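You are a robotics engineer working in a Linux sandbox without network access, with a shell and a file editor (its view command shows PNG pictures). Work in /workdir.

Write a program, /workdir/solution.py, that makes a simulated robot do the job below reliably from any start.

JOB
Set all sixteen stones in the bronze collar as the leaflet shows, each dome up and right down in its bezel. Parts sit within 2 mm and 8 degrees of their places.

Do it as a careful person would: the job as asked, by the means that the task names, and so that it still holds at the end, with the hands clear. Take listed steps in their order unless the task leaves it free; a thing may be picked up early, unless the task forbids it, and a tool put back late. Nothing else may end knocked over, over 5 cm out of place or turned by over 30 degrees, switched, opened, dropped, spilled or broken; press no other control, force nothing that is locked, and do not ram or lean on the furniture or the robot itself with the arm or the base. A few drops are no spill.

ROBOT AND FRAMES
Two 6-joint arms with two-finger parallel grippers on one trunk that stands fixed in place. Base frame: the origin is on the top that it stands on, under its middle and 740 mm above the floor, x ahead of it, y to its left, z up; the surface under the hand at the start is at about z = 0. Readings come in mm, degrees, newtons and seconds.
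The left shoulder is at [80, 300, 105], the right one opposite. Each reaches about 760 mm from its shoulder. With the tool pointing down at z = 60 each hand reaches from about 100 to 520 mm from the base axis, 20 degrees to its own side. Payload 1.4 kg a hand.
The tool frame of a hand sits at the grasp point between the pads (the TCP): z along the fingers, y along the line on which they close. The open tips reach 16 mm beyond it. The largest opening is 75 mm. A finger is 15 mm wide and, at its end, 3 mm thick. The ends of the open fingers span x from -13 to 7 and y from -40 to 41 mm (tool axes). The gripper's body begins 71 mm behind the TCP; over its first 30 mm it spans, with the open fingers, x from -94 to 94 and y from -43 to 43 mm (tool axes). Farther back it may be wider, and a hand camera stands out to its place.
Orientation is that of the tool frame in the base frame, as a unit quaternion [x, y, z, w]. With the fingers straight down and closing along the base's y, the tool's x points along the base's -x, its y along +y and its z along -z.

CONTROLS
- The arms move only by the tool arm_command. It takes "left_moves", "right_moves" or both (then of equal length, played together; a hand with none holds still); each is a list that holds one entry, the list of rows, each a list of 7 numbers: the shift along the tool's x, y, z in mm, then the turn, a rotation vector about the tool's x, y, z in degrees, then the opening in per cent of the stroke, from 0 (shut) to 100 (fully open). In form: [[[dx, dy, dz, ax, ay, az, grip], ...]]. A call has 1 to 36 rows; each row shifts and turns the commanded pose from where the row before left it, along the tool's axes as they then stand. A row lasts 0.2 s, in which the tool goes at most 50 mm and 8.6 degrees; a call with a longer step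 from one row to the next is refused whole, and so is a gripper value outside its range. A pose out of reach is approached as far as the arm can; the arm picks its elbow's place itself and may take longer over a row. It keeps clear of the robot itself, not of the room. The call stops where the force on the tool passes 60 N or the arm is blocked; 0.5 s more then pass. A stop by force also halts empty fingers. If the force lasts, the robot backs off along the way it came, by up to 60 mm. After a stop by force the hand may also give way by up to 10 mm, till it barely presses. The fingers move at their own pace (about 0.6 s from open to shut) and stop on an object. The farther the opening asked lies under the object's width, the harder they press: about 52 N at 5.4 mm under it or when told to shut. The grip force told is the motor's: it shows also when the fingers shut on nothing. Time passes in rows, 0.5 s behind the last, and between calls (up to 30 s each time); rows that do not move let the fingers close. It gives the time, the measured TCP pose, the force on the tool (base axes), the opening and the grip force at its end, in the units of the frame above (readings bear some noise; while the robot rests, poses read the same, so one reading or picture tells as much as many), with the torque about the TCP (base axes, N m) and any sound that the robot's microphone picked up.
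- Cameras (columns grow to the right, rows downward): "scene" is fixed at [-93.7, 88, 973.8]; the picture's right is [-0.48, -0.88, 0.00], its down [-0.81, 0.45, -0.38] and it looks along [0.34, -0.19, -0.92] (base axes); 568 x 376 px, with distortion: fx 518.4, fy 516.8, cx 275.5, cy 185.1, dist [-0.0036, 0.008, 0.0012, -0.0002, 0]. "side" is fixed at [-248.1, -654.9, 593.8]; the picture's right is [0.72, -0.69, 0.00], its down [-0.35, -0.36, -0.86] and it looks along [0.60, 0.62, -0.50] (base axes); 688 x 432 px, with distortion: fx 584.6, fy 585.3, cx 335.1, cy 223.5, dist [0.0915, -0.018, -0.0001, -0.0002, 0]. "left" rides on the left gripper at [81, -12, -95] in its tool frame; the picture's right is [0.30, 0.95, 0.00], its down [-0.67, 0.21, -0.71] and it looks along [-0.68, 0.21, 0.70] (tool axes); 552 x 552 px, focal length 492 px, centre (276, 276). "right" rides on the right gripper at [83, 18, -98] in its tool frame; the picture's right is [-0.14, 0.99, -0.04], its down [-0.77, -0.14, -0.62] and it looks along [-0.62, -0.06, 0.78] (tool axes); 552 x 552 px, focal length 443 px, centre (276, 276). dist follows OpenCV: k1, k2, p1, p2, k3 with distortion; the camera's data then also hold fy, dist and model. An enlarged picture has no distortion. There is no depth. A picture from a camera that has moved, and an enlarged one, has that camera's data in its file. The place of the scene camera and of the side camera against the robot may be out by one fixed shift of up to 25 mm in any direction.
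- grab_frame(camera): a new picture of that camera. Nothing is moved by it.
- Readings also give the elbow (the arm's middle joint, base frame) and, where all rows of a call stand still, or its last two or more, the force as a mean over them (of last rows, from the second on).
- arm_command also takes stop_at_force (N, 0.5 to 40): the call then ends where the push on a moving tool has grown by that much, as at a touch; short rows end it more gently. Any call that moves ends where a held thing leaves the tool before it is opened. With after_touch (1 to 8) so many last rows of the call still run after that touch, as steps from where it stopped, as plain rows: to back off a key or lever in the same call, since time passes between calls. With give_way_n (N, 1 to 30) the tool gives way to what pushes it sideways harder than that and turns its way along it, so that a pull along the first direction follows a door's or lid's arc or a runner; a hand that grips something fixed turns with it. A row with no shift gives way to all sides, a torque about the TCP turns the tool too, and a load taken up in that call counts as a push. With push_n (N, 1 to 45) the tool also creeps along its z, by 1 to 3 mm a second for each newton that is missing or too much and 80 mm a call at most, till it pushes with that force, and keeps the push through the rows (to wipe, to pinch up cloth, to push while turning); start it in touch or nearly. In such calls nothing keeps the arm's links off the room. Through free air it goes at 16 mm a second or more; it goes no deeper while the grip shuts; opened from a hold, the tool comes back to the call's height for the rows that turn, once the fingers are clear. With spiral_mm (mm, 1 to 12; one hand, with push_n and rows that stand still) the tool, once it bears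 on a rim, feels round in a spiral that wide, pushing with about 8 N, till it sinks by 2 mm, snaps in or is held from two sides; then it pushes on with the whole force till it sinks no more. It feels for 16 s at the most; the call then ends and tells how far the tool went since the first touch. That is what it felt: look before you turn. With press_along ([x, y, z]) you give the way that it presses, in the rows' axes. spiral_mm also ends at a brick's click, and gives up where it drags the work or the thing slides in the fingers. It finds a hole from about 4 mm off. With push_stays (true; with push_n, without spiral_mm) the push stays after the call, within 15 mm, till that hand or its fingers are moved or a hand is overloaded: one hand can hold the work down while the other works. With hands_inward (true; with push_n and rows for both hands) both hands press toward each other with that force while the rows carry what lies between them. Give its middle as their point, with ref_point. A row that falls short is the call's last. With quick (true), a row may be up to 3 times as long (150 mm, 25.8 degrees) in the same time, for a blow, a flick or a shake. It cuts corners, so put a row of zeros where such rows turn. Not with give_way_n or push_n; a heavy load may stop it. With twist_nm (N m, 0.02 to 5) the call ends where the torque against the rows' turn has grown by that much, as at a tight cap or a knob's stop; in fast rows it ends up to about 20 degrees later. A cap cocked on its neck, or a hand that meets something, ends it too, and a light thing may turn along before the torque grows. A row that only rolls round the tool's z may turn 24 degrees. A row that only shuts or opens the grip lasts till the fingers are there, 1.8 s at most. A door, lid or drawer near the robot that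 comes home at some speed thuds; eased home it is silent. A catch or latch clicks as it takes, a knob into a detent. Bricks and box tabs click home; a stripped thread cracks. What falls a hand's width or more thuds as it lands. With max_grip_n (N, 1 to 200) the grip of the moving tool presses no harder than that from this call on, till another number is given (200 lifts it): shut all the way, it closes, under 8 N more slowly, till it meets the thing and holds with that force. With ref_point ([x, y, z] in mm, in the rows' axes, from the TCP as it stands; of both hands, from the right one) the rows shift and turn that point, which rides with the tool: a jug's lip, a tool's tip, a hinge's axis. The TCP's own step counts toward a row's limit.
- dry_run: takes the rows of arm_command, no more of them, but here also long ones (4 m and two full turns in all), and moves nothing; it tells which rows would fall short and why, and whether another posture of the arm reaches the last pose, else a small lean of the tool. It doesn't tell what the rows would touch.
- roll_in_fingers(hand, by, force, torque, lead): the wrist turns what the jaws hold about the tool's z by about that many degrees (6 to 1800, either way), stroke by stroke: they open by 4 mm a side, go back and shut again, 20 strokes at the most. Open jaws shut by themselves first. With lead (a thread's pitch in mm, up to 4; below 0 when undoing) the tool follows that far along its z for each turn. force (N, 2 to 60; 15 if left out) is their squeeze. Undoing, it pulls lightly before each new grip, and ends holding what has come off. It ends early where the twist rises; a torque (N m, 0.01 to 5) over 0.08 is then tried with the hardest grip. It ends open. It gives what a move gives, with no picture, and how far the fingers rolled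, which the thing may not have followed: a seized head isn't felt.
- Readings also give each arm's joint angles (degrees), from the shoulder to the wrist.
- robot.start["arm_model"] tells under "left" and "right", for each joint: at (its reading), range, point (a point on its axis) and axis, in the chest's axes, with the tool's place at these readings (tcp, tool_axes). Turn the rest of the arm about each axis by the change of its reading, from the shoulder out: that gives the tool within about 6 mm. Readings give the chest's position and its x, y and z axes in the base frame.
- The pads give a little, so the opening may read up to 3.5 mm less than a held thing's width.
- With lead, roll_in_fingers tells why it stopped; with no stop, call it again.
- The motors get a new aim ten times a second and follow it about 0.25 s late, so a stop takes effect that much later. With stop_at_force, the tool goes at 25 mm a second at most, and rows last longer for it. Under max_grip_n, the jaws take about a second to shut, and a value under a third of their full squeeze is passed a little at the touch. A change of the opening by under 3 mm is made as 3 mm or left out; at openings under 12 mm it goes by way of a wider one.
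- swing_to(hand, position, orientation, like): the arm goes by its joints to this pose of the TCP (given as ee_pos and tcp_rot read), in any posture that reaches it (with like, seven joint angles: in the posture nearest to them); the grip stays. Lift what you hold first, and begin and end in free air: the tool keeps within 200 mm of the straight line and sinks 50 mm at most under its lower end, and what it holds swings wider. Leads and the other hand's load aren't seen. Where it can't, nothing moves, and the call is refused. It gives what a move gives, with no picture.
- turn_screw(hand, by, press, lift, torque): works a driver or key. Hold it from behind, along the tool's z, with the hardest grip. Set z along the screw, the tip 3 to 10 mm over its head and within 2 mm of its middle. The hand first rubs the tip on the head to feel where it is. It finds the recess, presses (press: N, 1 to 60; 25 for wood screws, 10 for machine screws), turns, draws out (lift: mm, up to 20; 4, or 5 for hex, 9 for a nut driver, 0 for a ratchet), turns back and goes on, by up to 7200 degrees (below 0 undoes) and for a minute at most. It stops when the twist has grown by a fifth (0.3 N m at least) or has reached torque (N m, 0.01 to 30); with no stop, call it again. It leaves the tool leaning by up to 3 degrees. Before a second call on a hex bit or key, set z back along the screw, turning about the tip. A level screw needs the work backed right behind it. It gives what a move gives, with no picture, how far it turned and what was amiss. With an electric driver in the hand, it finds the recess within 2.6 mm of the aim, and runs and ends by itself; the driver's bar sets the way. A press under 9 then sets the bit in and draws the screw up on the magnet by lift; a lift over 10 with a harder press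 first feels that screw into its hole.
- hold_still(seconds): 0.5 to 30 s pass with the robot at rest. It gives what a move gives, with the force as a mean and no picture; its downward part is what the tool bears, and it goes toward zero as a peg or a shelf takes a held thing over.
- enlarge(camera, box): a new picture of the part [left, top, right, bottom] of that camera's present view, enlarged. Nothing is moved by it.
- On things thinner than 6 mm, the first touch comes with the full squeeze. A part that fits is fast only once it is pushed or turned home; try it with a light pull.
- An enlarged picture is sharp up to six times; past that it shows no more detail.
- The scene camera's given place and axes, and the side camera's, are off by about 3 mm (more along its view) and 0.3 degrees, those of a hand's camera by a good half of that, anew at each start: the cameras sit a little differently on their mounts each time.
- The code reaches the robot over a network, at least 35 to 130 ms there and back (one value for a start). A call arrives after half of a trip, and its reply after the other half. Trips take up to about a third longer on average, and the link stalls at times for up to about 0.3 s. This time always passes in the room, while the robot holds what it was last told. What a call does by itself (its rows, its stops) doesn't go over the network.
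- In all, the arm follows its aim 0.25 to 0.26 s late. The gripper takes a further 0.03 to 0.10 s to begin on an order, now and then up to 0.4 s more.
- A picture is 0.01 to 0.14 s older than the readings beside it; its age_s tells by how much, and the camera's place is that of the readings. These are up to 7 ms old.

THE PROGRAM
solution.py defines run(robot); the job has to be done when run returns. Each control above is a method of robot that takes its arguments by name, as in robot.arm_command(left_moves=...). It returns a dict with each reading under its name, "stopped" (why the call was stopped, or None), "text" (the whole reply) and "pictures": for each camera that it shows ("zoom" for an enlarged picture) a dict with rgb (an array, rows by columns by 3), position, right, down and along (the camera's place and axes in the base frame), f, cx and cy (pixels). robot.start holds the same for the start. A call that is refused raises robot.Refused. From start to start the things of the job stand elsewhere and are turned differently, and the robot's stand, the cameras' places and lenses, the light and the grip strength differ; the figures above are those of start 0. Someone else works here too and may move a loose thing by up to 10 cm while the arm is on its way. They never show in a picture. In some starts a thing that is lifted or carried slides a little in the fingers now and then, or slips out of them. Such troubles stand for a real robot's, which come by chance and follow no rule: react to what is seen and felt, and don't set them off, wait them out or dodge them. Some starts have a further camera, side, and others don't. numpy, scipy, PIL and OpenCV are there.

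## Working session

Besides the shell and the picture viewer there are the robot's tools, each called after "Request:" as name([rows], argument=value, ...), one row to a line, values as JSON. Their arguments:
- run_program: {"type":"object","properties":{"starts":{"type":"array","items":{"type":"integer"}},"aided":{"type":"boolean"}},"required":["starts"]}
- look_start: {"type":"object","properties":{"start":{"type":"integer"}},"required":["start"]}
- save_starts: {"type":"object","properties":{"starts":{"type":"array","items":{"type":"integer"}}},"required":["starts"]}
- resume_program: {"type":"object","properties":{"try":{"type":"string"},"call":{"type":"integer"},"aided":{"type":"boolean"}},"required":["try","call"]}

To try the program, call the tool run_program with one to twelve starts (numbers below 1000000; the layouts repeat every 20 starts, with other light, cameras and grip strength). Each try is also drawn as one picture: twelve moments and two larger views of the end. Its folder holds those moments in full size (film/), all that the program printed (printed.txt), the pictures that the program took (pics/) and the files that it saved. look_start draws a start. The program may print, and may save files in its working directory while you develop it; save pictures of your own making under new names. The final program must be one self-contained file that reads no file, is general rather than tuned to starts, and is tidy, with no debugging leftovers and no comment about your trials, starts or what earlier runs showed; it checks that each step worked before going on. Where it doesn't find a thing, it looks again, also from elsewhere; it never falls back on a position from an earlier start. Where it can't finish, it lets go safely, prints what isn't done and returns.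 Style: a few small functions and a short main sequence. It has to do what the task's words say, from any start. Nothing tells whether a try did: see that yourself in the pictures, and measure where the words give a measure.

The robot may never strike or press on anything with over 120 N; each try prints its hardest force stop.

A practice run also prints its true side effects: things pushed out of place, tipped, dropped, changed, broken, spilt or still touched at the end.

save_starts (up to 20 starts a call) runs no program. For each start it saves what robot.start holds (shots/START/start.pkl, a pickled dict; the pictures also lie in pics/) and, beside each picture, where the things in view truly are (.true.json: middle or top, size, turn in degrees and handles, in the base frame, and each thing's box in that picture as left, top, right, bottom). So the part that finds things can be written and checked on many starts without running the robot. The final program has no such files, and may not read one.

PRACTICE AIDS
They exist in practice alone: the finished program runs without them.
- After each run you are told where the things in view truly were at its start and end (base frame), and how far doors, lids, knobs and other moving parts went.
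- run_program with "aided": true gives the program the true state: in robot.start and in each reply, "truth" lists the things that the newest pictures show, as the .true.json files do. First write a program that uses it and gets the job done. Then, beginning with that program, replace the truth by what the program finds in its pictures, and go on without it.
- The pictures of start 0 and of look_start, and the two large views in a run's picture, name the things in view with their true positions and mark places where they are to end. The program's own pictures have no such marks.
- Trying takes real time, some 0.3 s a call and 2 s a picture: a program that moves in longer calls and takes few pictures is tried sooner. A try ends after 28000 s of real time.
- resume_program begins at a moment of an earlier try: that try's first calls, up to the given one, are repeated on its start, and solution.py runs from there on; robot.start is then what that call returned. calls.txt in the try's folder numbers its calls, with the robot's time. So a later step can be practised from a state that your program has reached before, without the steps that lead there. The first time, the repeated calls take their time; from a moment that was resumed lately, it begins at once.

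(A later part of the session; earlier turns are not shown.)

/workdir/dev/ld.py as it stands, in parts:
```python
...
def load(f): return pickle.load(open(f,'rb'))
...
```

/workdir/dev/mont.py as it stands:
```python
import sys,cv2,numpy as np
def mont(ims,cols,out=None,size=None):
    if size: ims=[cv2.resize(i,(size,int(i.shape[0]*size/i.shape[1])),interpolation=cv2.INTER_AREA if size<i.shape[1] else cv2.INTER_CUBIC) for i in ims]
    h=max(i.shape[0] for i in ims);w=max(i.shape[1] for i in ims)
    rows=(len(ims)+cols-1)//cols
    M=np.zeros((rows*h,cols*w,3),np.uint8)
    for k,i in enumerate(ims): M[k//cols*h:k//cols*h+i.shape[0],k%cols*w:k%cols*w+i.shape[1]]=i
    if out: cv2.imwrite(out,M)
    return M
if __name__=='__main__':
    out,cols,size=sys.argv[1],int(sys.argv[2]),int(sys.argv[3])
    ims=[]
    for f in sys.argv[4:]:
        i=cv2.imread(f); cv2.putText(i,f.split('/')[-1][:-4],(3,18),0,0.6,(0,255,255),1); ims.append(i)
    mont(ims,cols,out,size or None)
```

```bash
cd /workdir && cat src/p5_scene.py src/p6_stones.py
```

```text
# ---------------------------------------------------------------- the bench, and ways through it

COLLAR_HEIGHT, PAD_DEPTH, TRAY_HEIGHT = 31.2, 1.5, 9.0
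BLOCK_LOW, BLOCK_HIGH = np.array([-145, -148, -COLLAR_HEIGHT]), np.array([145, 42, -PAD_DEPTH])
CARRY_HEIGHT = 88.0


@dataclass(eq=False)
class Stone:
    kind: str
    cut: Cut
    pose: np.ndarray


@dataclass(eq=False)
class Bezel:
    """A place for a stone; the seat is the set stone's pose in the collar's axes."""
    kind: str
    cut: Cut
    seat: np.ndarray
    filled: bool = False


class Scene:
    """What is known of the bench; the leaflet is given a wide berth until it has been seen."""

    def __init__(self, robot):
        self.arms = [Arm(robot, "left"), Arm(robot, "right")]
        self.working = None
        self.collar, self.scale = None, 1.0
        self.leaflet = box(shift(400, 0, 0) @ turn(Y, 20), (0, -270, 0), (200, 270, 400))
        self.trays, self.stones, self.bezels = [], [], []

    def table(self):
        return 0.0 if self.collar is None else self.collar[Z, 3] - COLLAR_HEIGHT * self.scale

    def body(self, cut):
        return cut.body * self.scale

    def block(self):
        if self.collar is None:
            return box(np.eye(4), (90, -290, 0), (470, 230, 50))
        return box(self.collar, BLOCK_LOW * self.scale, BLOCK_HIGH * self.scale)

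    def furniture(self):
        """The leaflet, the mast and the feet of the arms."""
        floor = shift(0, 0, self.table())
        feet = [box(floor @ shift(60, y, 0), (-40, -half, 0), (40, half, top))
                for y in (300, -300) for half, top in ((102, 20), (40, 70))]
        return [self.leaflet, box(floor, (-55, -55, 0), (55, 55, 110)), box(floor, (-90, -25, 0), (25, 25, 900)), *feet]

    def obstacles(self, *without):
        boxes = [box(shift(0, 0, self.table()), (-500, -900, -100), (900, 900, -1)), self.block()]
        boxes += [bounds(stone.pose, self.body(stone.cut)) for stone in self.stones if stone not in without]
        for bezel in (bezel for bezel in self.bezels if bezel not in without):
            top = HALF_HEIGHT if bezel.filled else RIM_HEIGHT - HALF_HEIGHT
            boxes.append(bounds(self.collar @ bezel.seat, np.minimum(bezel.cut.body, (99, 99, top)) * self.scale))
        return boxes + self.trays + self.furniture()

    def ground(self, points):
        """The points, let down on the table, a tray or the block."""
        points = lifted(np.asarray(points)[:, :2], self.table() + 2)
        on_tray = gaps(points, self.trays) < 0 if self.trays else False
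        height = np.where(gaps(points, [self.block()]) < 0, COLLAR_HEIGHT - PAD_DEPTH, TRAY_HEIGHT * on_tray)
        return points + np.outer(height * self.scale - 2, UP)

    def nearest_arms(self, point):
        return sorted(self.arms, key=lambda arm: -arm.side * point[Y] - 80 * (arm is self.working))


def finger_points():
    zs, *columns = np.array(FINGER[::-1], float).T
    levels = [(z, *(np.interp(z, zs, c) for c in columns)) for z in (16, 11, 5, -3, -14, -30, -50, -72)]
    return np.array([(x, y, z) for z, x0, x1, thick in levels for x in np.linspace(x0, x1, 4) for y in (0, thick)])


FINGER_POINTS = finger_points()


def clearance(arm, q, width, boxes):
    """The least room that the hand and its load have at these joint angles, from the boxes and the robot."""
    camera = arm.camera_at(q)
    tool, pitch = camera @ inv(arm.eye), link_frames(arm.side, q)[0]
    finger = FINGER_POINTS + (0, width / 2, 0)
    local = np.vstack([finger, finger * (1, -1, 1), (-44, 0, -100), (20, 0, -105)])
    points = np.vstack([apply(tool, local), camera[:3, 3], apply(pitch, [(0, 0, 0), (65, 0, 0), (0, 0, 74)])])
    radii = np.r_[0.06 * (TIP - local[:-2, Z]), 50, 20, 24, 45, 48, 55]
    shoulder = shift(60, 300 * arm.side, 105) @ turn(Z, -arm.side * q[0]) @ shift(20, 0, 0)
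    robot = [box(shoulder, (-62, -46, -110), (36, 46, 36)),
             box(shoulder @ turn(Y, q[1]), (-34, -40, 0), (34, 40, UPPER_ARM)),
             box(shift(60, -300 * arm.side, 0) @ turn(Z, -30 * arm.side), (-50, -60, 70), (300, 60, 500))]
    return (gaps(points, boxes + robot) - radii).min()


def find_way(scene, arm, goal):
    """Joint angles of a free way to the goal: straight, over the top, or by the middle of the arm's range."""
    start, boxes = inverse(arm.side, arm.aim), scene.obstacles(arm.load)
    width = max(arm.opening, arm.read("width"))
    ends = [(forward(arm.side, q), clearance(arm, q, width, boxes)) for q in (start, goal)]

    def free(q):
        tool = forward(arm.side, q)
        needed = min(room - 2.5 + 0.12 * distance(tool, end) for end, room in ends)
        return clearance(arm, q, width, boxes) > min(needed, 20 if arm.load else 14)

    def raised(q, height, over=None):
        tool = arm.camera_at(q) @ inv(arm.eye)
        tool[:3, 3] = *(tool[:2, 3] if over is None else over), max(tool[Z, 3], scene.table() + height)
        return np.clip(arm.solve(tool), JOINT_LOW, JOINT_HIGH)

    def detours():
        yield []
        for x, height in product((None, 280, 220, 340), CARRY_HEIGHT + np.array([0, 25, 60, 100])):
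            middle = [] if x is None else [raised(q, height, (x, 220 * arm.side)) for q in (start, goal)]
            yield [raised(start, height), *middle, raised(goal, height)]
            if middle:
                yield middle

    for detour in detours():
        stops = [start, *detour, goal]
        way = [q for a, b in zip(stops, stops[1:]) if np.abs(a - b).max() > 0.05 for q in arm.line(a, b, 25)]
        if all(map(free, way)):
            return way or [goal]
    return None


def parking(arm):
    return shift(250, 410 * arm.side, 170) @ turn(Z, 30 * arm.side) @ turn(Y, -15) @ DOWN


def reach_posture(scene, arm, q):
    """Go to these joint angles, with the other arm out of the way; tell whether there was a way."""
    way = find_way(scene, arm, q)
    if way is None:
        return False
    if scene.working not in (None, arm):
        travel(scene, scene.working, parking(scene.working))
    scene.working = arm
    arm.follow(way)
    return True


def travel(scene, arm, tool):
    if not reach_posture(scene, arm, np.clip(arm.solve(tool), JOINT_LOW, JOINT_HIGH)):
        raise Trouble("there is no free way for the hand")


GAZES = np.array([turn(Z, yaw) @ turn(Y, pitch) @ turn(X, lean) @ DOWN for yaw, pitch, lean in
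                  product(range(-180, 180, 15), range(-60, 31, 10), (-25, -12, 0, 12, 25))])


def blocked(point, sights, boxes):
    """How much of a stone at this point is hidden from each direction, from 0 to 1."""
    probes = point + sights[:, None] * np.array([12, 18, 26, 36, 50, 70, 100, 140])[:, None]
    return ramp(gaps(probes.reshape(-1, 3), boxes).reshape(len(sights), -1).min(1), 8, -4)


def aim_camera(scene, arm, point, reach, cost):
    """Bring the camera to face a point; cost rates the directions from the point to the camera."""
    boxes, now, options = scene.obstacles(arm.load), arm.joints(), []
    ratings = cost(GAZES[:, :3, :3] @ -arm.sight()) + 12 * np.abs(GAZES[:, Z, Y])
    for i in np.argsort(ratings):
        if len(options) > 7 and ratings[i] > min(option[0] for option in options):
            break
        tool = arm.gazing(point, GAZES[i], reach)
        if joint_room(inverse(arm.side, tool)) > -6:
            q = arm.solve(tool)
            if joint_room(q) > 0 and clearance(arm, q, STROKE, boxes) > 18:
                options.append((ratings[i] + 0.08 * np.abs(q - now).max(), q))
    return any(reach_posture(scene, arm, q) for _, q in sorted(options, key=lambda option: option[0])[:8])


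def toward(direction):
    return lambda sights: angle_between(sights, np.asarray(direction, float))


# ---------------------------------------------------------------- seeing stones

CELL = 0.7
DIRECTIONS = 24


def likeness(rgb, kind):
    """How well each pixel's colour suits a kind of stone, from 0 to 1."""
    hue, saturation, value = cv2.split(cv2.cvtColor(rgb, cv2.COLOR_RGB2HSV))
    if kind == HOWLITE:
        return ramp(saturation, 0.4, 0.25)
    if kind == RUBBER:
        return ramp(value / (np.percentile(value, 8) + 5), 2.0, 1.4)
    middle, spread, least = KINDS[kind]
    return (ramp(np.abs((hue - middle + 180) % 360 - 180), 1.2 * spread, 0.8 * spread)
            * ramp(saturation * value / (value + 4), least - 0.08, least + 0.08))


class Sighting:
    """What a close view shows of the outline of a stone of a given kind."""

    def __init__(self, view, kind, point):
        self.view, self.scale = view, view.px_per_mm(point)
        self.like = likeness(cv2.GaussianBlur(view.rgb, (0, 0), 1.5), kind)
        self.contrast = 0.75 * ramp(self.like.mean(), 0.4, 0.25)
        tone = np.log(view.rgb + 20)
        self.tone = cv2.GaussianBlur(tone, (0, 0), 1.3) - 0.8 * cv2.GaussianBlur(tone, (0, 0), 5)
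        grain = np.median(np.linalg.norm(np.diff(self.tone[::4], axis=1), axis=2))
        self.faint = 0.002 + 2.5 * grain

    def evidence(self, slope, inside, outside):
        return slope ** 2 / (slope ** 2 + self.faint ** 2) * (0.25 + 0.75 * inside) * (1 - self.contrast * outside)

    def outline(self, body, count):
        """Points on a body's silhouette: in the picture, their normals there, and in space."""
        uv = self.view.project(body)
        order = cv2.convexHull(uv.astype(np.float32), returnPoints=False)[:, 0]
        points, normals = resample(np.hstack([uv[order], body[order]]), count)
        return points[:, :2], normals, points[:, 2:]

    def cells(self, uv, normals):
        way = np.round(np.arctan2(normals[:, Y], normals[:, X]) * DIRECTIONS / (2 * np.pi)).astype(int)
        column, row = (uv / (CELL * self.scale)).astype(int).T
        return way % DIRECTIONS, row, column

    @cached_property
    def edge_map(self):
        """Coarse evidence of an outline, by the direction that it faces and by its place."""
        gx, gy = (cv2.Sobel(self.tone, -1, *order, scale=1 / 8) for order in ((1, 0), (0, 1)))
        a, b = (cv2.GaussianBlur(part.sum(2), (0, 0), 1.5)[::2, ::2] for part in (gx * gx - gy * gy, 2 * gx * gy))
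        slope = np.sqrt(np.hypot(a, b))
        sharp = (slope > 0.6 * self.faint) & (self.view.hidden[::2, ::2] == 0)
        uv, angle = 2 * np.argwhere(sharp)[:, ::-1] + 0.5, np.arctan2(b, a)[sharp] / 2
        edges = np.zeros((DIRECTIONS, *(np.array(self.like.shape) / (CELL * self.scale) + 1).astype(int)), np.float32)
        for sign in (1, -1):
            normals = sign * np.column_stack([np.cos(angle), np.sin(angle)])
            inside, outside = (ndimage.map_coordinates(self.like, (uv + normals * out * self.scale).T[::-1], order=0)
                               for out in (-0.8, 0.7))
            np.maximum.at(edges, self.cells(uv, normals), self.evidence(slope[sharp], inside, outside))
        return (edges + ndimage.maximum_filter(edges, (3, 1, 1), mode="wrap")
                + 2 * ndimage.maximum_filter(edges, 3, mode="wrap")) / 4

    def scan(self, bodies, middle, offsets):
        """Coarse scores of each body at each offset."""
        moves = (self.view.project(middle + offsets) - self.view.project(middle)) / (CELL * self.scale)
        reach = int(np.abs(moves).max()) + 1
        padded = np.pad((255 * self.edge_map).astype(np.uint8), ((0, 0), (reach, reach), (reach, reach)))
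        windows = np.lib.stride_tricks.sliding_window_view(padded, (2 * reach + 1,) * 2, (1, 2))
        columns, rows = np.round(moves + reach).astype(int).T
        scores = np.zeros((len(bodies), len(offsets)), np.uint16)
        for score, body in zip(scores, bodies):
            uv, normals, _ = self.outline(body, 40)
            uv = np.clip(uv, 0, np.array(self.like.shape[::-1]) - 1)
            score += windows[self.cells(uv, normals)].sum(0, dtype=np.uint16)[rows, columns] // 4
        return scores

    def edges(self, uv, normals, reach, outermost=True):
        """Across an outline: how far off the best edge lies, in mm, and how good it is."""
        steps = np.arange(-reach - 0.8, reach + 0.81, 0.08)
        lines = uv[:, None] + normals[:, None] * steps[:, None] * self.scale
        along = normals[:, None, ::-1] * (-1, 1) * self.scale
        tone = sum(sample(self.tone, lines + along * aside) for aside in (-0.35, 0, 0.35)) / 3
        slope = np.linalg.norm(tone[:, 11:-9] - tone[:, 9:-11], axis=2) / (0.16 * self.scale)
        like, steps = sample(self.like, lines), steps[10:-10]
        score = self.evidence(slope, np.maximum(like[:, :-20], like[:, 5:-15]), like[:, 16:-4] * outermost)
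        score *= (1 - 0.7 * (steps / reach) ** 2) * (slope >= ndimage.maximum_filter1d(slope, 9))
        best = np.clip(score.argmax(1), 1, len(steps) - 2)
        shown = self.view.shows(lines[:, [6, -7]]).all(1)
        return steps[best] + 0.08 * peak_offset(slope, best), score.max(1) * shown, shown

    def foot_evidence(self, body, foot):
        """Above 0 where the sharp rim of the flat foot shows inside the outline, below 0 where it should but doesn't."""
        middle = foot.mean(0)
        if angle_between(middle - body.mean(0), self.view.camera[:3, 3] - middle) > 75:
            return 0.0
        border, outward, _ = self.outline(body, 60)
        uv, normals, _ = self.outline(foot, 60)
        inside = ((border * outward).sum(1) - uv @ outward.T).min(1) > 0.5 * self.scale
        miss, good, shown = self.edges(uv, normals, 0.32, outermost=False)
        return np.mean((good * np.exp(-0.5 * (miss / 0.15) ** 2) - 0.4) * inside * shown)


@dataclass
class Fit:
    pose: np.ndarray
    score: float
    seen: float


def refine(sightings, body, start, sigma, slack=0.6, reaches=(1.6, 1.2, 0.8, 0.48, 0.48, 0.32)):
    """Fit a body's outlines to the edges; sigma is the doubt about its pose, slack that about each view."""
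    state, spread = np.zeros(6 + 2 * len(sightings)), np.r_[sigma, [slack] * 2 * len(sightings)]
    for reach in reaches:
        placed, rows, misses, goods, seen = start @ untwist(state), [], [], [], 0
        for i, sighting in zip(range(6, len(state), 2), sightings):
            uv, normals, points = sighting.outline(apply(placed, body), 80)
            miss, good, shown = sighting.edges(uv + state[i:i + 2] * sighting.scale, normals, reach)
            view, J = sighting.view, np.zeros((len(uv), len(state)))
            outward = unit(view.ray(uv + normals) - view.ray(uv)) @ start[:3, :3]
            J[:, :3], J[:, 3:6] = outward, np.radians(np.cross((points - placed[:3, 3]) @ start[:3, :3], outward))
            J[:, i:i + 2] = normals
            rows.append(J), misses.append(miss), goods.append(good)
            seen += shown.sum()
        J, miss, good = map(np.concatenate, (rows, misses, goods))
        left = miss
        for softness in (reach / 2, reach / 4, reach / 4):
            step = newton_step(-miss, J, 10 * good / (1 + (left / softness) ** 2) ** 2, state, spread)
            left = miss - J @ step
        state = state + step
    score = (good * np.exp(-0.5 * (left / 0.13) ** 2)).sum() / max(seen, 0.4 * len(good))
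    placed, foot = start @ untwist(state), body[:, Z] < body[:, Z].min() + 0.01
    shifted = [apply(placed, body) + s.view.camera[:3, :2] @ off for s, off in zip(sightings, state[6:].reshape(-1, 2))]
    rim = np.mean([s.foot_evidence(points, points[foot]) for s, points in zip(sightings, shifted)])
    return Fit(placed, score + 0.4 * rim - 0.01 * np.mean(np.square(state[6:] / slack)), seen / len(good))


def orientations(cut, tilts, step):
    """Rotations that cover these tilts, about a step apart."""
    spins = np.linspace(0, 360 / cut.turns, math.ceil(360 / cut.turns / step), endpoint=False)
    return [turn(Z, swing) @ turn(Y, tilt) @ turn(Z, spin) for tilt in tilts for spin in spins for swing in
            np.linspace(0, 360, max(1, round(360 * math.sin(math.radians(tilt)) / step)), endpoint=False)]


def search(sightings, body, rotations, middle, span, count, doubt=20.0):
    """The likeliest poses of a body near a point, refined, the best first."""
    offsets = grid(*(np.arange(-half, half + 0.1) for half in span))
    bodies = [apply(rotation, body) + middle for rotation in rotations]
    scores = sum(sighting.scan(bodies, middle, offsets) for sighting in sightings)
    starts = [shift(*middle + offsets[scores[i].argmax()]) @ rotations[i] for i in np.argsort(scores.max(1))[-count:]]
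    fits = [refine(sightings, body, start, [3] * 3 + [doubt] * 3) for start in starts]
    return sorted(fits, key=lambda fit: -fit.score)
```

```bash
cd /workdir && cat src/p7_calibrate.py src/p8_survey.py; cat dev/ld.py dev/ed.py dev/t19.py
```

```text
# ---------------------------------------------------------------- calibration

def find_collar(scene, arm):
    """Look for the collar from one side after another; give the view, the collar's pose and its scale."""
    known = scene.collar is not None
    middle = apply(scene.collar, (0, -55, 0)) if known else np.array([290.0, -30, 30])
    for aside, back, out in product((0, -90, 90), (0.3, 0.7), (0.4, 0.8, 0.0)):
        if aim_camera(scene, arm, middle + (0, aside, 0), 420, toward((-back, out * arm.side, 1))):
            view = arm.look()
            found = search_collar(view, [scene.scale] if known else (0.9, 1, 1.1), middle[Z])
            if found:
                return view, *found
    raise Trouble("the collar was not found")


def spread_postures(scene, arm, count):
    """Postures that show the collar and differ as much as may be."""
    middle, boxes = apply(scene.collar, (0, -55, 0)), scene.obstacles()
    tools = [arm.gazing(middle, rotation, reach) for rotation, reach in zip(GAZES, cycle((200, 280, 360)))]
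    postures = [arm.solve(tool) for tool in tools if tool[Z, Z] < -0.8 and 100 < tool[Z, 3] < 260]
    postures = [q for q in postures if joint_room(q) > 0 and clearance(arm, q, STROKE, boxes) > 40]
    chosen = [arm.joints()]
    for _ in range(min(count, len(postures))):
        chosen.append(max(postures, key=lambda q: np.linalg.norm((chosen - q) * (2, 1, 1, 1, 1.5, 0.5), axis=1).min()))
    return chosen[1:]


def calibrate_arm(scene, arm, sightings):
    def learn(view, collar, scale):
        seen = inv(collar) @ view.camera
        sightings.append((arm, view, pose(seen[:3, :3], seen[:3, 3] / scale)))
        scene.collar, scene.scale, misfit = fit_calibration(scene.arms, sightings, collar, scale)
        return misfit

    misfits = [learn(*find_collar(scene, arm))]
    postures = spread_postures(scene, arm, 12)
    while postures:
        if reach_posture(scene, arm, postures.pop(int(np.argmin(np.abs(postures - arm.joints()).max(1))))):
            view = arm.look()
            collar, count, share = track_collar(view, scene.collar, scene.scale)
            if count > 150 and share > 0.7:
                misfits.append(learn(view, collar, scene.scale))
    if len(misfits) < 6 or misfits[-1] > 6:
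        raise Trouble(f"the {arm.hand} arm could not be calibrated")


def fingertip_offset(arm):
    """How far the fingertips are seen from their expected places, in the tool's axes."""
    rows, sides = [], []
    for body in finger_bodies(arm.read("width"))[0:6:3]:
        corner, tip = body[2], body[body[:, X] > -10]
        view = arm.look(apply(arm.tool(), corner))
        view.camera, view.hidden = arm.eye, 0 * view.hidden
        fit = search([Sighting(view, RUBBER, corner)], tip - corner, [np.eye(4)], corner, (7, 7, 0), 1, 0.3)[0]
        ray = unit(fit.pose[:3, 3] - arm.eye[:3, 3])
        rows.append(np.eye(3) - np.outer(ray, ray))
        sides.append(rows[-1] @ (arm.eye[:3, 3] - corner))
    return np.linalg.lstsq(np.vstack(rows), np.concatenate(sides), rcond=None)[0]


def calibrate_eye(scene, arm):
    """Find the camera's place against the fingers; two looks before different backgrounds must agree."""
    offsets = []
    for x, y in product((240, 290, 340), (410, 360, 310)):
        travel(scene, arm, shift(x, y * arm.side, 150) @ turn(Y, -15) @ DOWN)
        offset = fingertip_offset(arm)
        for other in offsets:
            if np.linalg.norm(offset - other) < 0.6:
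                arm.eye = shift(*-(offset + other) / 2) @ arm.eye
                return
        offsets.append(offset)
    raise Trouble("the fingertips were not found")


def calibrate(scene):
    sightings = []
    for arm in scene.arms:
        arm.go(parking(arm), 30)
    for arm in scene.arms:
        calibrate_arm(scene, arm, sightings)
        calibrate_eye(scene, arm)


# ---------------------------------------------------------------- the leaflet

LEAFLET_WIDTH, LEAFLET_HEIGHT, LEAFLET_LEAN = 420, 300, 30
# On the sheet, from the middle of its lower edge: each panel's top left corner, and the plan in the last one.
PANELS = np.array([(-202 + 101 * column, 271 - 88 * row) for row in range(3) for column in range(4)])
STEP_ICON, PLAN_ORIGIN, PLAN_SCALE = np.array([90.2, -9.0]), np.array([151.7, 62.0]), 0.32


def locate_leaflet(scene, views):
    """The sheet's pose, from the pattern of its panels."""
    xs, ys = np.arange(-500, 500, 2.0), np.arange(0, 272, 2.0)
    pattern = np.zeros((len(ys), LEAFLET_WIDTH // 2 + 1), np.float32)
    for number, (x, y) in enumerate((PANELS + (LEAFLET_WIDTH // 2, 0)) // 2):
        y += 3 * (number >= 10)
        pattern[y - 41:y - 11, x + 3:x + 49] = 2 if number in (0, 10, 11) else 1
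    pattern -= pattern.mean()
    levels = [np.log(view.rgb[..., 2] + 10) for view in views]
    inks = [(ndimage.grey_closing(level, 120) - level) * (1 - view.hidden) for view, level in zip(views, levels)]

    def match(x, yaw):
        sheet = shift(x, 0, scene.table() + 2) @ turn(Z, yaw - 90) @ turn(X, 90 - LEAFLET_LEAN)
        ink = sum(view.flatten(ink, sheet, xs, ys) for view, ink in zip(views, inks))
        scores = cv2.matchTemplate(ink, pattern, cv2.TM_CCORR)[0]
        return scores.max(), x, yaw, sheet @ shift(xs[scores.argmax()] + LEAFLET_WIDTH / 2, 0, 0)

    x, yaw = 470, 0
    for step, count in ((14, 7), (4, 3), (1, 3)):
        steps = step * np.arange(-count, count + 1)
        _, x, yaw, sheet = max((match(x + a, yaw + b / 5) for a, b in product(steps, steps)), key=lambda m: m[0])
    return sheet


def printed_kind(views, point, size):
    """The kind of stone whose colour is printed at a point, or None."""
    for view in views:
        uv = view.project(point) + view.px_per_mm(point) * size * grid(*[np.linspace(-1, 1, 5)] * 2)[None]
        if view.shows(uv).all():
            hue, saturation, _ = cv2.cvtColor(np.median(sample(view.rgb, uv), 1)[None], cv2.COLOR_RGB2HSV)[0, 0]
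            nearest = min(KINDS, key=lambda kind: abs((hue - KINDS[kind][0] + 180) % 360 - 180))
            return nearest if saturation > 0.25 else HOWLITE
    return None


def printed_bezels(scene, views, sheet):
    """The bezels in the order of the steps; empty unless these agree with the plan in the first view."""
    _, _, drawn = next(match_collar(views[0], sheet @ shift(*PLAN_ORIGIN, 0), 60, 1, [(PLAN_SCALE, 0)]))
    plan, ordered = [], []
    for cut, radius, angle in STEPS:
        for angle in sorted({angle, -angle}):
            kind = printed_kind(views[:1], apply(drawn, lifted(PLAN_SCALE * polar(radius, angle))), 1)
            plan.append(Bezel(kind, cut, turn(Z, angle) @ shift(0, -radius * scene.scale, HALF_HEIGHT * scene.scale)))
    for (cut, _, angle), panel in zip(STEPS, PANELS[1:]):
        kind = printed_kind(views, apply(sheet, lifted(panel + STEP_ICON)), 3)
        step = [bezel for bezel in plan if kind and (bezel.kind, bezel.cut) == (kind, cut) and bezel not in ordered]
        if len(step) != (2 if angle else 1):
            return []
        ordered += step
    return ordered


def paper_white(view):
    pixels = cv2.blur(view.rgb, (3, 3)).reshape(-1, 3)
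    white = np.median(pixels[pixels.min(1) >= np.percentile(pixels.min(1), 93)], 0)
    return white / white.mean()


def read_leaflet(scene):
    """Find the leaflet, balance the cameras on its paper, and read which stone goes where, and when."""
    views, middle = [], np.array([530.0, -20, 110])
    for aside, arm in product((0.35, 0.15, 0.6), scene.arms[::-1]):
        if not aim_camera(scene, arm, middle, 480, toward((-1, aside * arm.side, 0.5))):
            continue
        arm.white = np.ones(3)
        arm.white = paper_white(arm.look())
        views.append(arm.look())
        sheet = locate_leaflet(scene, views)
        middle = apply(sheet, (0, LEAFLET_HEIGHT * 0.4, 0))
        close = arm.look(apply(sheet, lifted(PLAN_ORIGIN)), 80)
        scene.bezels = printed_bezels(scene, [close] + views[::-1], sheet)
        if scene.bezels and len(views) > 1:
            scene.leaflet = box(sheet, (-LEAFLET_WIDTH / 2 - 3, -10, -150), (LEAFLET_WIDTH / 2 + 3, LEAFLET_HEIGHT, 3))
            return
    raise Trouble("the leaflet could not be read")


# ---------------------------------------------------------------- finding the stones

TRAY_HALF = np.array([110.0, 62.0])
GOOD_FIT = 0.42


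def survey(scene, near, slant=0.1):
    """Views that together cover the bench, beginning near a point."""
    cells = scene.ground(grid(np.arange(130, 560, 30), np.arange(-510, 511, 30)))
    cells = cells[gaps(cells, scene.furniture()) > 5]
    cells = cells[np.argsort(np.linalg.norm(cells[:, :2] - near[:2], axis=1))]
    while len(cells):
        close = np.linalg.norm(cells - cells[0], axis=1) < 110
        point = cells[close].mean(0)
        cells = cells[(np.linalg.norm(cells - point, axis=1) > 35) & (np.arange(len(cells)) > 0)]
        for arm, reach in product(scene.nearest_arms(point), (370, 280)):
            if aim_camera(scene, arm, point, reach, toward((-slant, 0, 1))):
                view = arm.look()
                view.hide_boxes(scene.furniture())
                around = cells[:, None] + grid((-22, 22), (-22, 22), (8,))
                cells = cells[~view.shows(view.project(around)).all(1)] if len(cells) else cells
                yield view
                break


def find_trays(scene, views):
    """The two trays, from their thin brown borders."""
    xs, ys, top = np.arange(-60, 700, 2.0), np.arange(-640, 640, 2.0), scene.table() + TRAY_HEIGHT * scene.scale
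    lines, counts = 0, 0.1
    for view in views:
        hue, saturation, value = cv2.split(cv2.cvtColor(view.rgb, cv2.COLOR_RGB2HSV))
        brown = (np.abs((hue + 165) % 360 - 180) < 22) & (saturation > 0.25) & (view.hidden == 0)
        line = brown & (value < 0.85 * ndimage.grey_closing(value, 21))
        lines += view.flatten(np.float32(line), shift(0, 0, top), xs, ys)
        counts += view.flatten(np.float32(view.hidden == 0), shift(0, 0, top), xs, ys)
    cells = lifted(grid(ys, xs)[:, ::-1], top - 1)
    lines *= (gaps(cells, [scene.block()]) > 8).reshape(lines.shape) / counts
    half, trays = TRAY_HALF * scene.scale, []

    def match(yaw):
        corners = apply(turn(Z, yaw), lifted((half - 2) * [(1, 1), (1, -1), (-1, -1), (-1, 1)]))[:, :2] / 2 + 75
        pattern = cv2.polylines(np.zeros((151, 151), np.float32), [np.int32(corners * 16)], True, 1, 1, shift=4)
        _, score, _, (i, j) = cv2.minMaxLoc(cv2.matchTemplate(lines, cv2.blur(pattern, (3, 3)), cv2.TM_CCORR))
        return score / pattern.sum(), shift(xs[i + 75], ys[j + 75], top) @ turn(Z, yaw)

    for _ in range(2):
        score, frame = max(map(match, range(180)), key=lambda m: m[0])
        print(round(score,2),twist(frame)[[0,1,5]],end=' ')
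        if score > 0.15:
            trays.append(box(frame, (*-half, -20), (*half, -0.5)))
            lines *= (gaps(cells, trays) > 8).reshape(lines.shape)
    return trays


def spots(scene, view, kind):
    """Blobs that may be stones of this kind: how strong each is, and where it would lie."""
    middle = view.at_height(view.centre * (1, 0.6), scene.table())
    size = max(1.0, view.px_per_mm(middle))
    smooth = cv2.GaussianBlur(view.rgb, (0, 0), 0.7 * size)
    like = likeness(smooth, kind) * (1 - view.hidden)
    for stone in scene.stones + [Stone(b.kind, b.cut, scene.collar @ b.seat) for b in scene.bezels if b.filled]:
        like *= 1 - view.cover(apply(stone.pose, scene.body(stone.cut)), 2 * size)
    like = cv2.GaussianBlur(like, (0, 0), 3 * size)

    def stands_out(image, rank):
        ring = [np.roll(image, np.int32(step), (0, 1)) for step in polar(17 * size, np.arange(0, 360, 45))]
        return image - np.sort(ring, 0)[rank]

    strength = stands_out(like, 4) * (kind != HOWLITE)
    if kind in (HOWLITE, "amber"):
        level = np.log(cv2.GaussianBlur(smooth[..., 2 if kind == HOWLITE else 0], (0, 0), 2.5 * size) + 10)
        strength = np.maximum(strength, np.clip(2 * stands_out(level, 6), 0, 0.7) * ramp(like, 0.6, 0.85))
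    peaks = np.argwhere((strength == ndimage.maximum_filter(strength, int(22 * size))) & (strength > 0.1) & (like > 0.5))
    for row, column in peaks:
        point = middle
        for _ in range(2):
            point = view.at_height((column + 0.5, row + 0.5), scene.ground([point])[0, Z] + HALF_HEIGHT)
        yield strength[row, column], point


import sys;sys.path.insert(0,'/workdir/dev')
from core import *
from mont import mont
import pickle,glob,time
np.set_printoptions(precision=2, suppress=True, linewidth=200)
def load(f): return pickle.load(open(f,'rb'))
def mkview(e,white=np.ones(3)):
    v=View(dict(rgb=cv2.imdecode(e['png'],1),f=e['f'],cx=e['c'][0],cy=e['c'][1]),e['camera'],white)
    v.tool=e['tool'];v.hide([apply(v.tool,b) for b in finger_bodies(e['width'])],1.0);return v
def bgr(v): return np.ascontiguousarray(np.clip(v.rgb,0,255).astype(np.uint8)[:,:,::-1])
def poly(im,uv,col=(0,255,0),closed=True): cv2.polylines(im,[np.round((np.clip(uv,-5e3,5e3)-.5)*16).astype(np.int32)],closed,col,1,cv2.LINE_AA,4)
FILES=sorted(glob.glob('/workdir/runs/00[78]*/log.pkl'))
CUTS=[LARGE_DROP,HEXAGON,SQUARE,ROUND,OVAL,DROP]
def cutof(n): return LARGE_DROP if 'large' in n else next(c for c in CUTS if n.endswith(c.name))
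def kindof(n): return n.replace('large ','').split()[0]
def whites(d):
    W={}
    for e in d['log']:
        if e['tag']=='leaflet' and e['hand'] not in W:
            v=mkview(e);p=cv2.blur(v.rgb,(3,3)).reshape(-1,3);p=p[p.max(1)<250];m=p.min(1)
            w=np.median(p[m>np.percentile(m,93)],0);W[e['hand']]=w/w.mean()
    return W
def stones_of(d):
    W=whites(d);G={}
    for e in d['log']:
        if e['tag']=='stone': G.setdefault(tuple(e['truth']['centre']),[]).append(e)
    for es in G.values():
        yield es[0]['truth'],es[0]['p'],[mkview(e,W[e['hand']]) for e in es]
def draw(v,body,T,size=200,r=20,txt=None):
    im=bgr(v);poly(im,hull(v.project(apply(T,body))),(255,0,255));poly(im,v.project(apply(T,[(0,0,0),(0,0,14)])),(0,255,255))
    c=v.project(T[:3,3]);k=size/(2*r*v.px_per_mm(T[:3,3]))
    im=cv2.warpAffine(cv2.GaussianBlur(im,(0,0),max(.01,.4/k)),np.array([[k,0,size/2-k*c[0]],[0,k,size/2-k*c[1]]]),(size,size))
    if txt: cv2.putText(im,txt,(2,12),0,.42,(0,255,255),1)
    return im
import json
def picview(p,white=np.ones(3)):
    j=json.load(open(p[:-4]+'.json'));j['rgb']=cv2.imread(p)[:,:,::-1];return View(j,camera_pose(j),white)

def sub(p,*prs):
    p='/workdir/src/'+p;s=open(p).read()
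    for a,b in prs:
        assert a in s,(p,a)
        s=s.replace(a,b)
    open(p,'w').write(s)
def between(p,a,b,new):
    p='/workdir/src/'+p;s=open(p).read();i=s.index(a);j=s.index(b,i) if b else len(s);open(p,'w').write(s[:i]+new+s[j:])
from ld import *
ims=[];SC=load('out/sc.pkl')
for f,k in zip(FILES,SC):
    d=load(f);W=whites(d);sc=Scene.__new__(Scene);sc.__dict__.update(k);sc.trays=[];sc.stones=[];sc.bezels=[]
    vs=[mkview(e,W[e['hand']]) for e in d['log'] if e['tag']=='survey']
    for v in vs: v.hide_boxes(sc.furniture())
    t=time.time();sc.trays=find_trays(sc,vs);print(round(time.time()-t,1),round(sc.scale,3))
    xs,ys=np.arange(40,560.),np.arange(-520,520.);P=shift(0,0,sc.table()+9)
    A=sum(v.flatten(v.rgb*(1-v.hidden[...,None]),P,xs,ys) for v in vs)/(sum(v.flatten(np.float32(1-v.hidden),P,xs,ys) for v in vs)[...,None]+1e-3)
    im=A.clip(0,255).astype(np.uint8)[:,:,::-1].copy()
    for fr,h in sc.trays+[sc.block()]: poly(im,apply(inv(fr),h*[(1,1,1),(1,-1,1),(-1,-1,1),(-1,1,1)])[:,:2]-(xs[0],ys[0])+.5)
    T=[(kindof(t['name']),apply(d['M'],t['centre'])) for t in d['truth'][1:]]
    for kind in list(KINDS)+[HOWLITE]:
        S=[s for v in vs for s in spots(sc,v,kind)]
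        ok=[min(np.linalg.norm(p-q) for k2,q in T if k2==kind)<12 for s,p in S]
        print('  ',kind[:4],sorted(round(float(s),2) for (s,p),o in zip(S,ok) if o)[:4],'F',sorted((round(float(s),2) for (s,p),o in zip(S,ok) if not o),reverse=True)[:4],len(S)-sum(ok),end='')
        for (s,p),o in zip(S,ok): cv2.circle(im,(int(p[0]-xs[0]),int(p[1]-ys[0])),int(4+16*s),(0,255,0) if o else (0,0,255))
    print();ims.append(im)
mont(ims[1:4]+ims[7:],4,'out/m.png',460)
```

```bash
cd /workdir && cat solution.py; cat dev/t15.py dev/t18.py dev/mont.py; ls runs; ls runs/009_start2 | head; python - <<'E'
import json
t=json.load(open('shots/0/pics/000_scene.true.json')) if False else None
import glob
print(glob.glob('shots/0/*')+glob.glob('shots/0/pics/*'))
E
```

```text
import sys, pickle, time
sys.path.insert(0,'/workdir/dev')
from ld import *
class St:
    def box(self): return box(self.pose,self.body.min(0),self.body.max(0))
def run(robot):
    out=open('log.txt','w',buffering=1)
    def P(*a): print(*a,file=out)
    scene=Scene(robot);arms=scene.arms;sg=[]
    for arm in arms: arm.go(shift(240,410*arm.side,170)@turn(Y,-15)@DOWN)
    for arm in arms:
        P(calibrate_arm(scene,arm,sg));P(calibrate_eye(scene,arm));park(scene,arm)
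    s=scene.scale;truth=robot.start['truth'];b=truth[0]
    M=scene.collar@inv(shift(*b['centre'][:2],b['foot_top_z'][1]-5.5*s)@turn(Z,b['yaw'])@shift(0,53*s,0))
    P(s,twist(scene.collar),b)
    for t in truth[1:]:
        o=St();o.pose=shift(*apply(M,t['centre']));o.cut=cutof(t['name']);o.kind=kindof(t['name']);o.body=o.cut.body*s;o.t=t;scene.stones.append(o)
    done=0;ims=[];used=set();log=[]
    for cut,r,a0 in STEPS:
      for a in {a0,-a0}:
        seat=turn(Z,a)@shift(0,-r*s,7.5*s);goal=scene.collar@seat
        arm=arms[int(goal[1,3]<0)]
        c=[o for o in scene.stones if o.cut is cut and o.t['tilt']<3 and o.pose[1,3]*arm.side>0 and o not in used]
        if not c or done>=8: continue
        o=c[0];used.add(o);S=[];p=o.pose[:3,3];P('=====',o.t['name'],a,arm.hand)
        for want in ((-.3,0,1),(-1,arm.side,1),(-1,-.6*arm.side,.9)):
            if aim_camera(scene,arm,p,200,toward(want),70): S.append(Sighting(arm.look(p,30),o.kind,p))
        if len(S)<2: park(scene,arm);continue
        F=search(S,o.body,orientations(cut,[0],8),p,(8,8,7),2)[0];P('fit',len(S),F.score,twist(F.pose),F.pose[2,3]-scene.collar[2,3])
        o.pose=shift(*F.pose[:3,3])@turn(Z,heading(F.pose))
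        boxes=scene.obstacles(o);opts=[]
        w=np.ptp(o.body[:,1 if cut is HEXAGON else 0])
        for th in (range(0,360,60) if cut in(HEXAGON,ROUND) else range(0,360,90) if cut is SQUARE else (90,270)):
            G=shift(0,-4*s if cut in(DROP,LARGE_DROP) else 0,0)@turn(Z,th)@DOWN@shift(-1,0,-14.5)
            for k in range(0,360,max(30,360//cut.turns)):
                qs=[arm.solve(T@G) for T in(o.pose,goal@turn(Z,k))]
                if min(map(joint_room,qs))>3 and min(clearance(arm,q,w+8,boxes) for q in qs)>1: opts.append((sum(abs(q[5]) for q in qs),G,k))
        if not opts: P('no plan');park(scene,arm);continue
        _,G,k=min(opts,key=lambda x:x[0]);seat=seat@turn(Z,k);goal=scene.collar@seat
        def rep(tag,T): P(tag,(arm.tool()-T)[:3,3],twist(inv(T)@arm.tool())[3:],'F',arm.read('contact_force'),arm.read('width'),arm.read('finger_force'),arm.reply['stopped'],arm.reply['clock'])
        def see(T,sig,tag):
            v=arm.look(T[:3,3],26);Sg=Sighting(v,o.kind,T[:3,3]);F=refine([Sg],o.body,T,sig,.01,(2.4,2,1.6,1.2,.8,.48,.48,.32))
            P(tag,round(F.score,2),twist(inv(v.tool)@F.pose@inv(T)@v.tool)[3:],(inv(v.tool)@F.pose)[:3,3],(F.pose-T)[:3,3]);ims.append(draw(v,o.body,F.pose,320,22,tag))
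            log.append(dict(tag=tag,hand=arm.hand,png=cv2.imencode('.png',v.rgb.round().astype(np.uint8))[1],f=v.f,c=v.centre,camera=v.camera,tool=v.tool,width=arm.read('width'),pose=F.pose,name=o.t['name'],goal=goal))
            return F.pose,inv(v.tool)@F.pose
        try:
            arm.opening=w+9;T=shift(0,0,22)@o.pose@G;travel(scene,arm,T,o);rep('hover',T)
            F,_=see(o.pose,(2,2,.7,.1,.1,2),'pre');o.pose=F
            for h in (10,2,0): T=shift(0,0,h)@o.pose@G;arm.go(T,8);rep('down%d'%h,T)
            arm.set_opening(0,max_grip_n=25);rep('grip',T)
            T2=shift(0,0,30)@T;held=inv(arm.tool())@o.pose;arm.go(T2,10);rep('lift',T2)
            _,held=see(arm.tool()@held,(1.5,1.5,1.5,4,4,4),'held')
            T=shift(0,0,20)@goal@inv(held);travel(scene,arm,T,o);rep('over',T)
            for h in (9,6.5,None):
                v=arm.look();v.hide([apply(v.tool@held,o.body)],1);c,n,sh=track_collar(v,scene.collar,s);g=c@seat;P('collar',n,round(sh,2),(g-goal)[:3,3],twist(inv(goal)@g)[3:])
                if h!=6.5: _,held=see(arm.tool()@held,(1,1,1,3,3,3),'held2')
                g=pose(goal[:3,:3],g[:3,3])
                if h: T=shift(0,0,h)@g@inv(held);arm.go(T,5);rep('near%g'%h,T)
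            for h in (3,0,-1.5): T=shift(0,0,h)@g@inv(held);arm.go(T,2);rep('in%g'%h,g@inv(held))
            see(arm.tool()@held,(1,1,1,3,3,3),'in')
            arm.set_opening(w+5);rep('open',g@inv(held));arm.go(shift(0,0,25)@T,8);arm.set_opening(60)
            see(g,(1,1,1,3,3,3),'set');o.pose=goal;done+=1
            P([t for t in robot.grab_frame(camera=arm.hand).get('truth',[]) if t['name']==o.t['name']],apply(inv(M),goal[:3,3]))
        except Trouble as e: P('trouble',e)
        arm.opening=75;park(scene,arm)
    mont(ims,6,'sets.png');pickle.dump(dict(log=log,scale=s),open('log.pkl','wb'))
from ld import *
import core
for n in ('005','010','012'):
    v=picview(f'runs/009_start4/pics/{n}_zoom.png');g=goldness(v.rgb)
    print(np.histogram(g,np.arange(-.1,.7,.05))[0]//100)
    o=track_collar
    def tc(*a):
        r=o(*a);print(twist(a[1])[[0,1,5]],a[2],r[1],round(r[2],2),end=' | ');return r
    core.track_collar=tc;search_collar(v,(.9,1,1.1),30);print();core.track_collar=o
from ld import *
ims=[];SC=[]
for f in FILES:
    d=load(f);W=whites(d);sc=Scene.__new__(Scene);sc.collar=d['collar'];sc.scale=d['scale']*1.0093;sc.trays=[];sc.stones=[]
    vs=[mkview(e,W[e['hand']]) for e in d['log'] if e['tag']=='leaflet' and e['hand']=='right']
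    t=time.time();sh=locate_leaflet(sc,vs);sc.bezels=b=printed_bezels(sc,vs,sh)
    print(f[-10:-8],sh[:3,3],heading(sh)+90,round(time.time()-t,1),[x.kind[:3] for x in b[::2]])
    sc.leaflet=box(sh,(-213,-10,-150),(213,300,3));SC.append(dict(collar=sc.collar,scale=sc.scale,leaflet=sc.leaflet))
    im=vs[0].flatten(vs[0].rgb,sh,np.arange(-220,220.),np.arange(310,-10.,-1)).clip(0,255).astype(np.uint8)[:,:,::-1].copy()
    for p in list(PANELS[1:10]+STEP_ICON)+[PLAN_ORIGIN+PLAN_SCALE*polar(r,s*a) for c,r,a in STEPS for s in(1,-1)]: cv2.circle(im,(round(p[0]+220),round(310-p[1])),0,(255,255,255),1)
    ims.append(im)
pickle.dump(SC,open('out/sc.pkl','wb'))
mont(ims,3,'out/m.png',560)
import sys,cv2,numpy as np
def mont(ims,cols,out=None,size=None):
    if size: ims=[cv2.resize(i,(size,int(i.shape[0]*size/i.shape[1])),interpolation=cv2.INTER_AREA if size<i.shape[1] else cv2.INTER_CUBIC) for i in ims]
    h=max(i.shape[0] for i in ims);w=max(i.shape[1] for i in ims)
    rows=(len(ims)+cols-1)//cols
    M=np.zeros((rows*h,cols*w,3),np.uint8)
    for k,i in enumerate(ims): M[k//cols*h:k//cols*h+i.shape[0],k%cols*w:k%cols*w+i.shape[1]]=i
    if out: cv2.imwrite(out,M)
    return M
if __name__=='__main__':
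    out,cols,size=sys.argv[1],int(sys.argv[2]),int(sys.argv[3])
    ims=[]
    for f in sys.argv[4:]:
        i=cv2.imread(f); cv2.putText(i,f.split('/')[-1][:-4],(3,18),0,0.6,(0,255,255),1); ims.append(i)
    mont(ims,cols,out,size or None)
002_start0
003_start0
004_start14
005_start0
005_start13
005_start20
005_start3
006_start1
007_start1
008_start0
008_start11
008_start13
008_start16
008_start17
008_start3
008_start9
009_start2
009_start4
calls.txt
film
film.png
log.pkl
log.txt
pics
printed.txt
sets.png
solution.py
['shots/0/start.pkl', 'shots/0/pics', 'shots/0/pics/000_scene.png', 'shots/0/pics/000_left.json', 'shots/0/pics/000_left.png', 'shots/0/pics/000_side.true.json', 'shots/0/pics/000_scene.json', 'shots/0/pics/000_scene.true.json', 'shots/0/pics/000_right.true.json', 'shots/0/pics/000_right.png', 'shots/0/pics/000_left.true.json', 'shots/0/pics/000_side.json', 'shots/0/pics/000_right.json', 'shots/0/pics/000_side.png']
```

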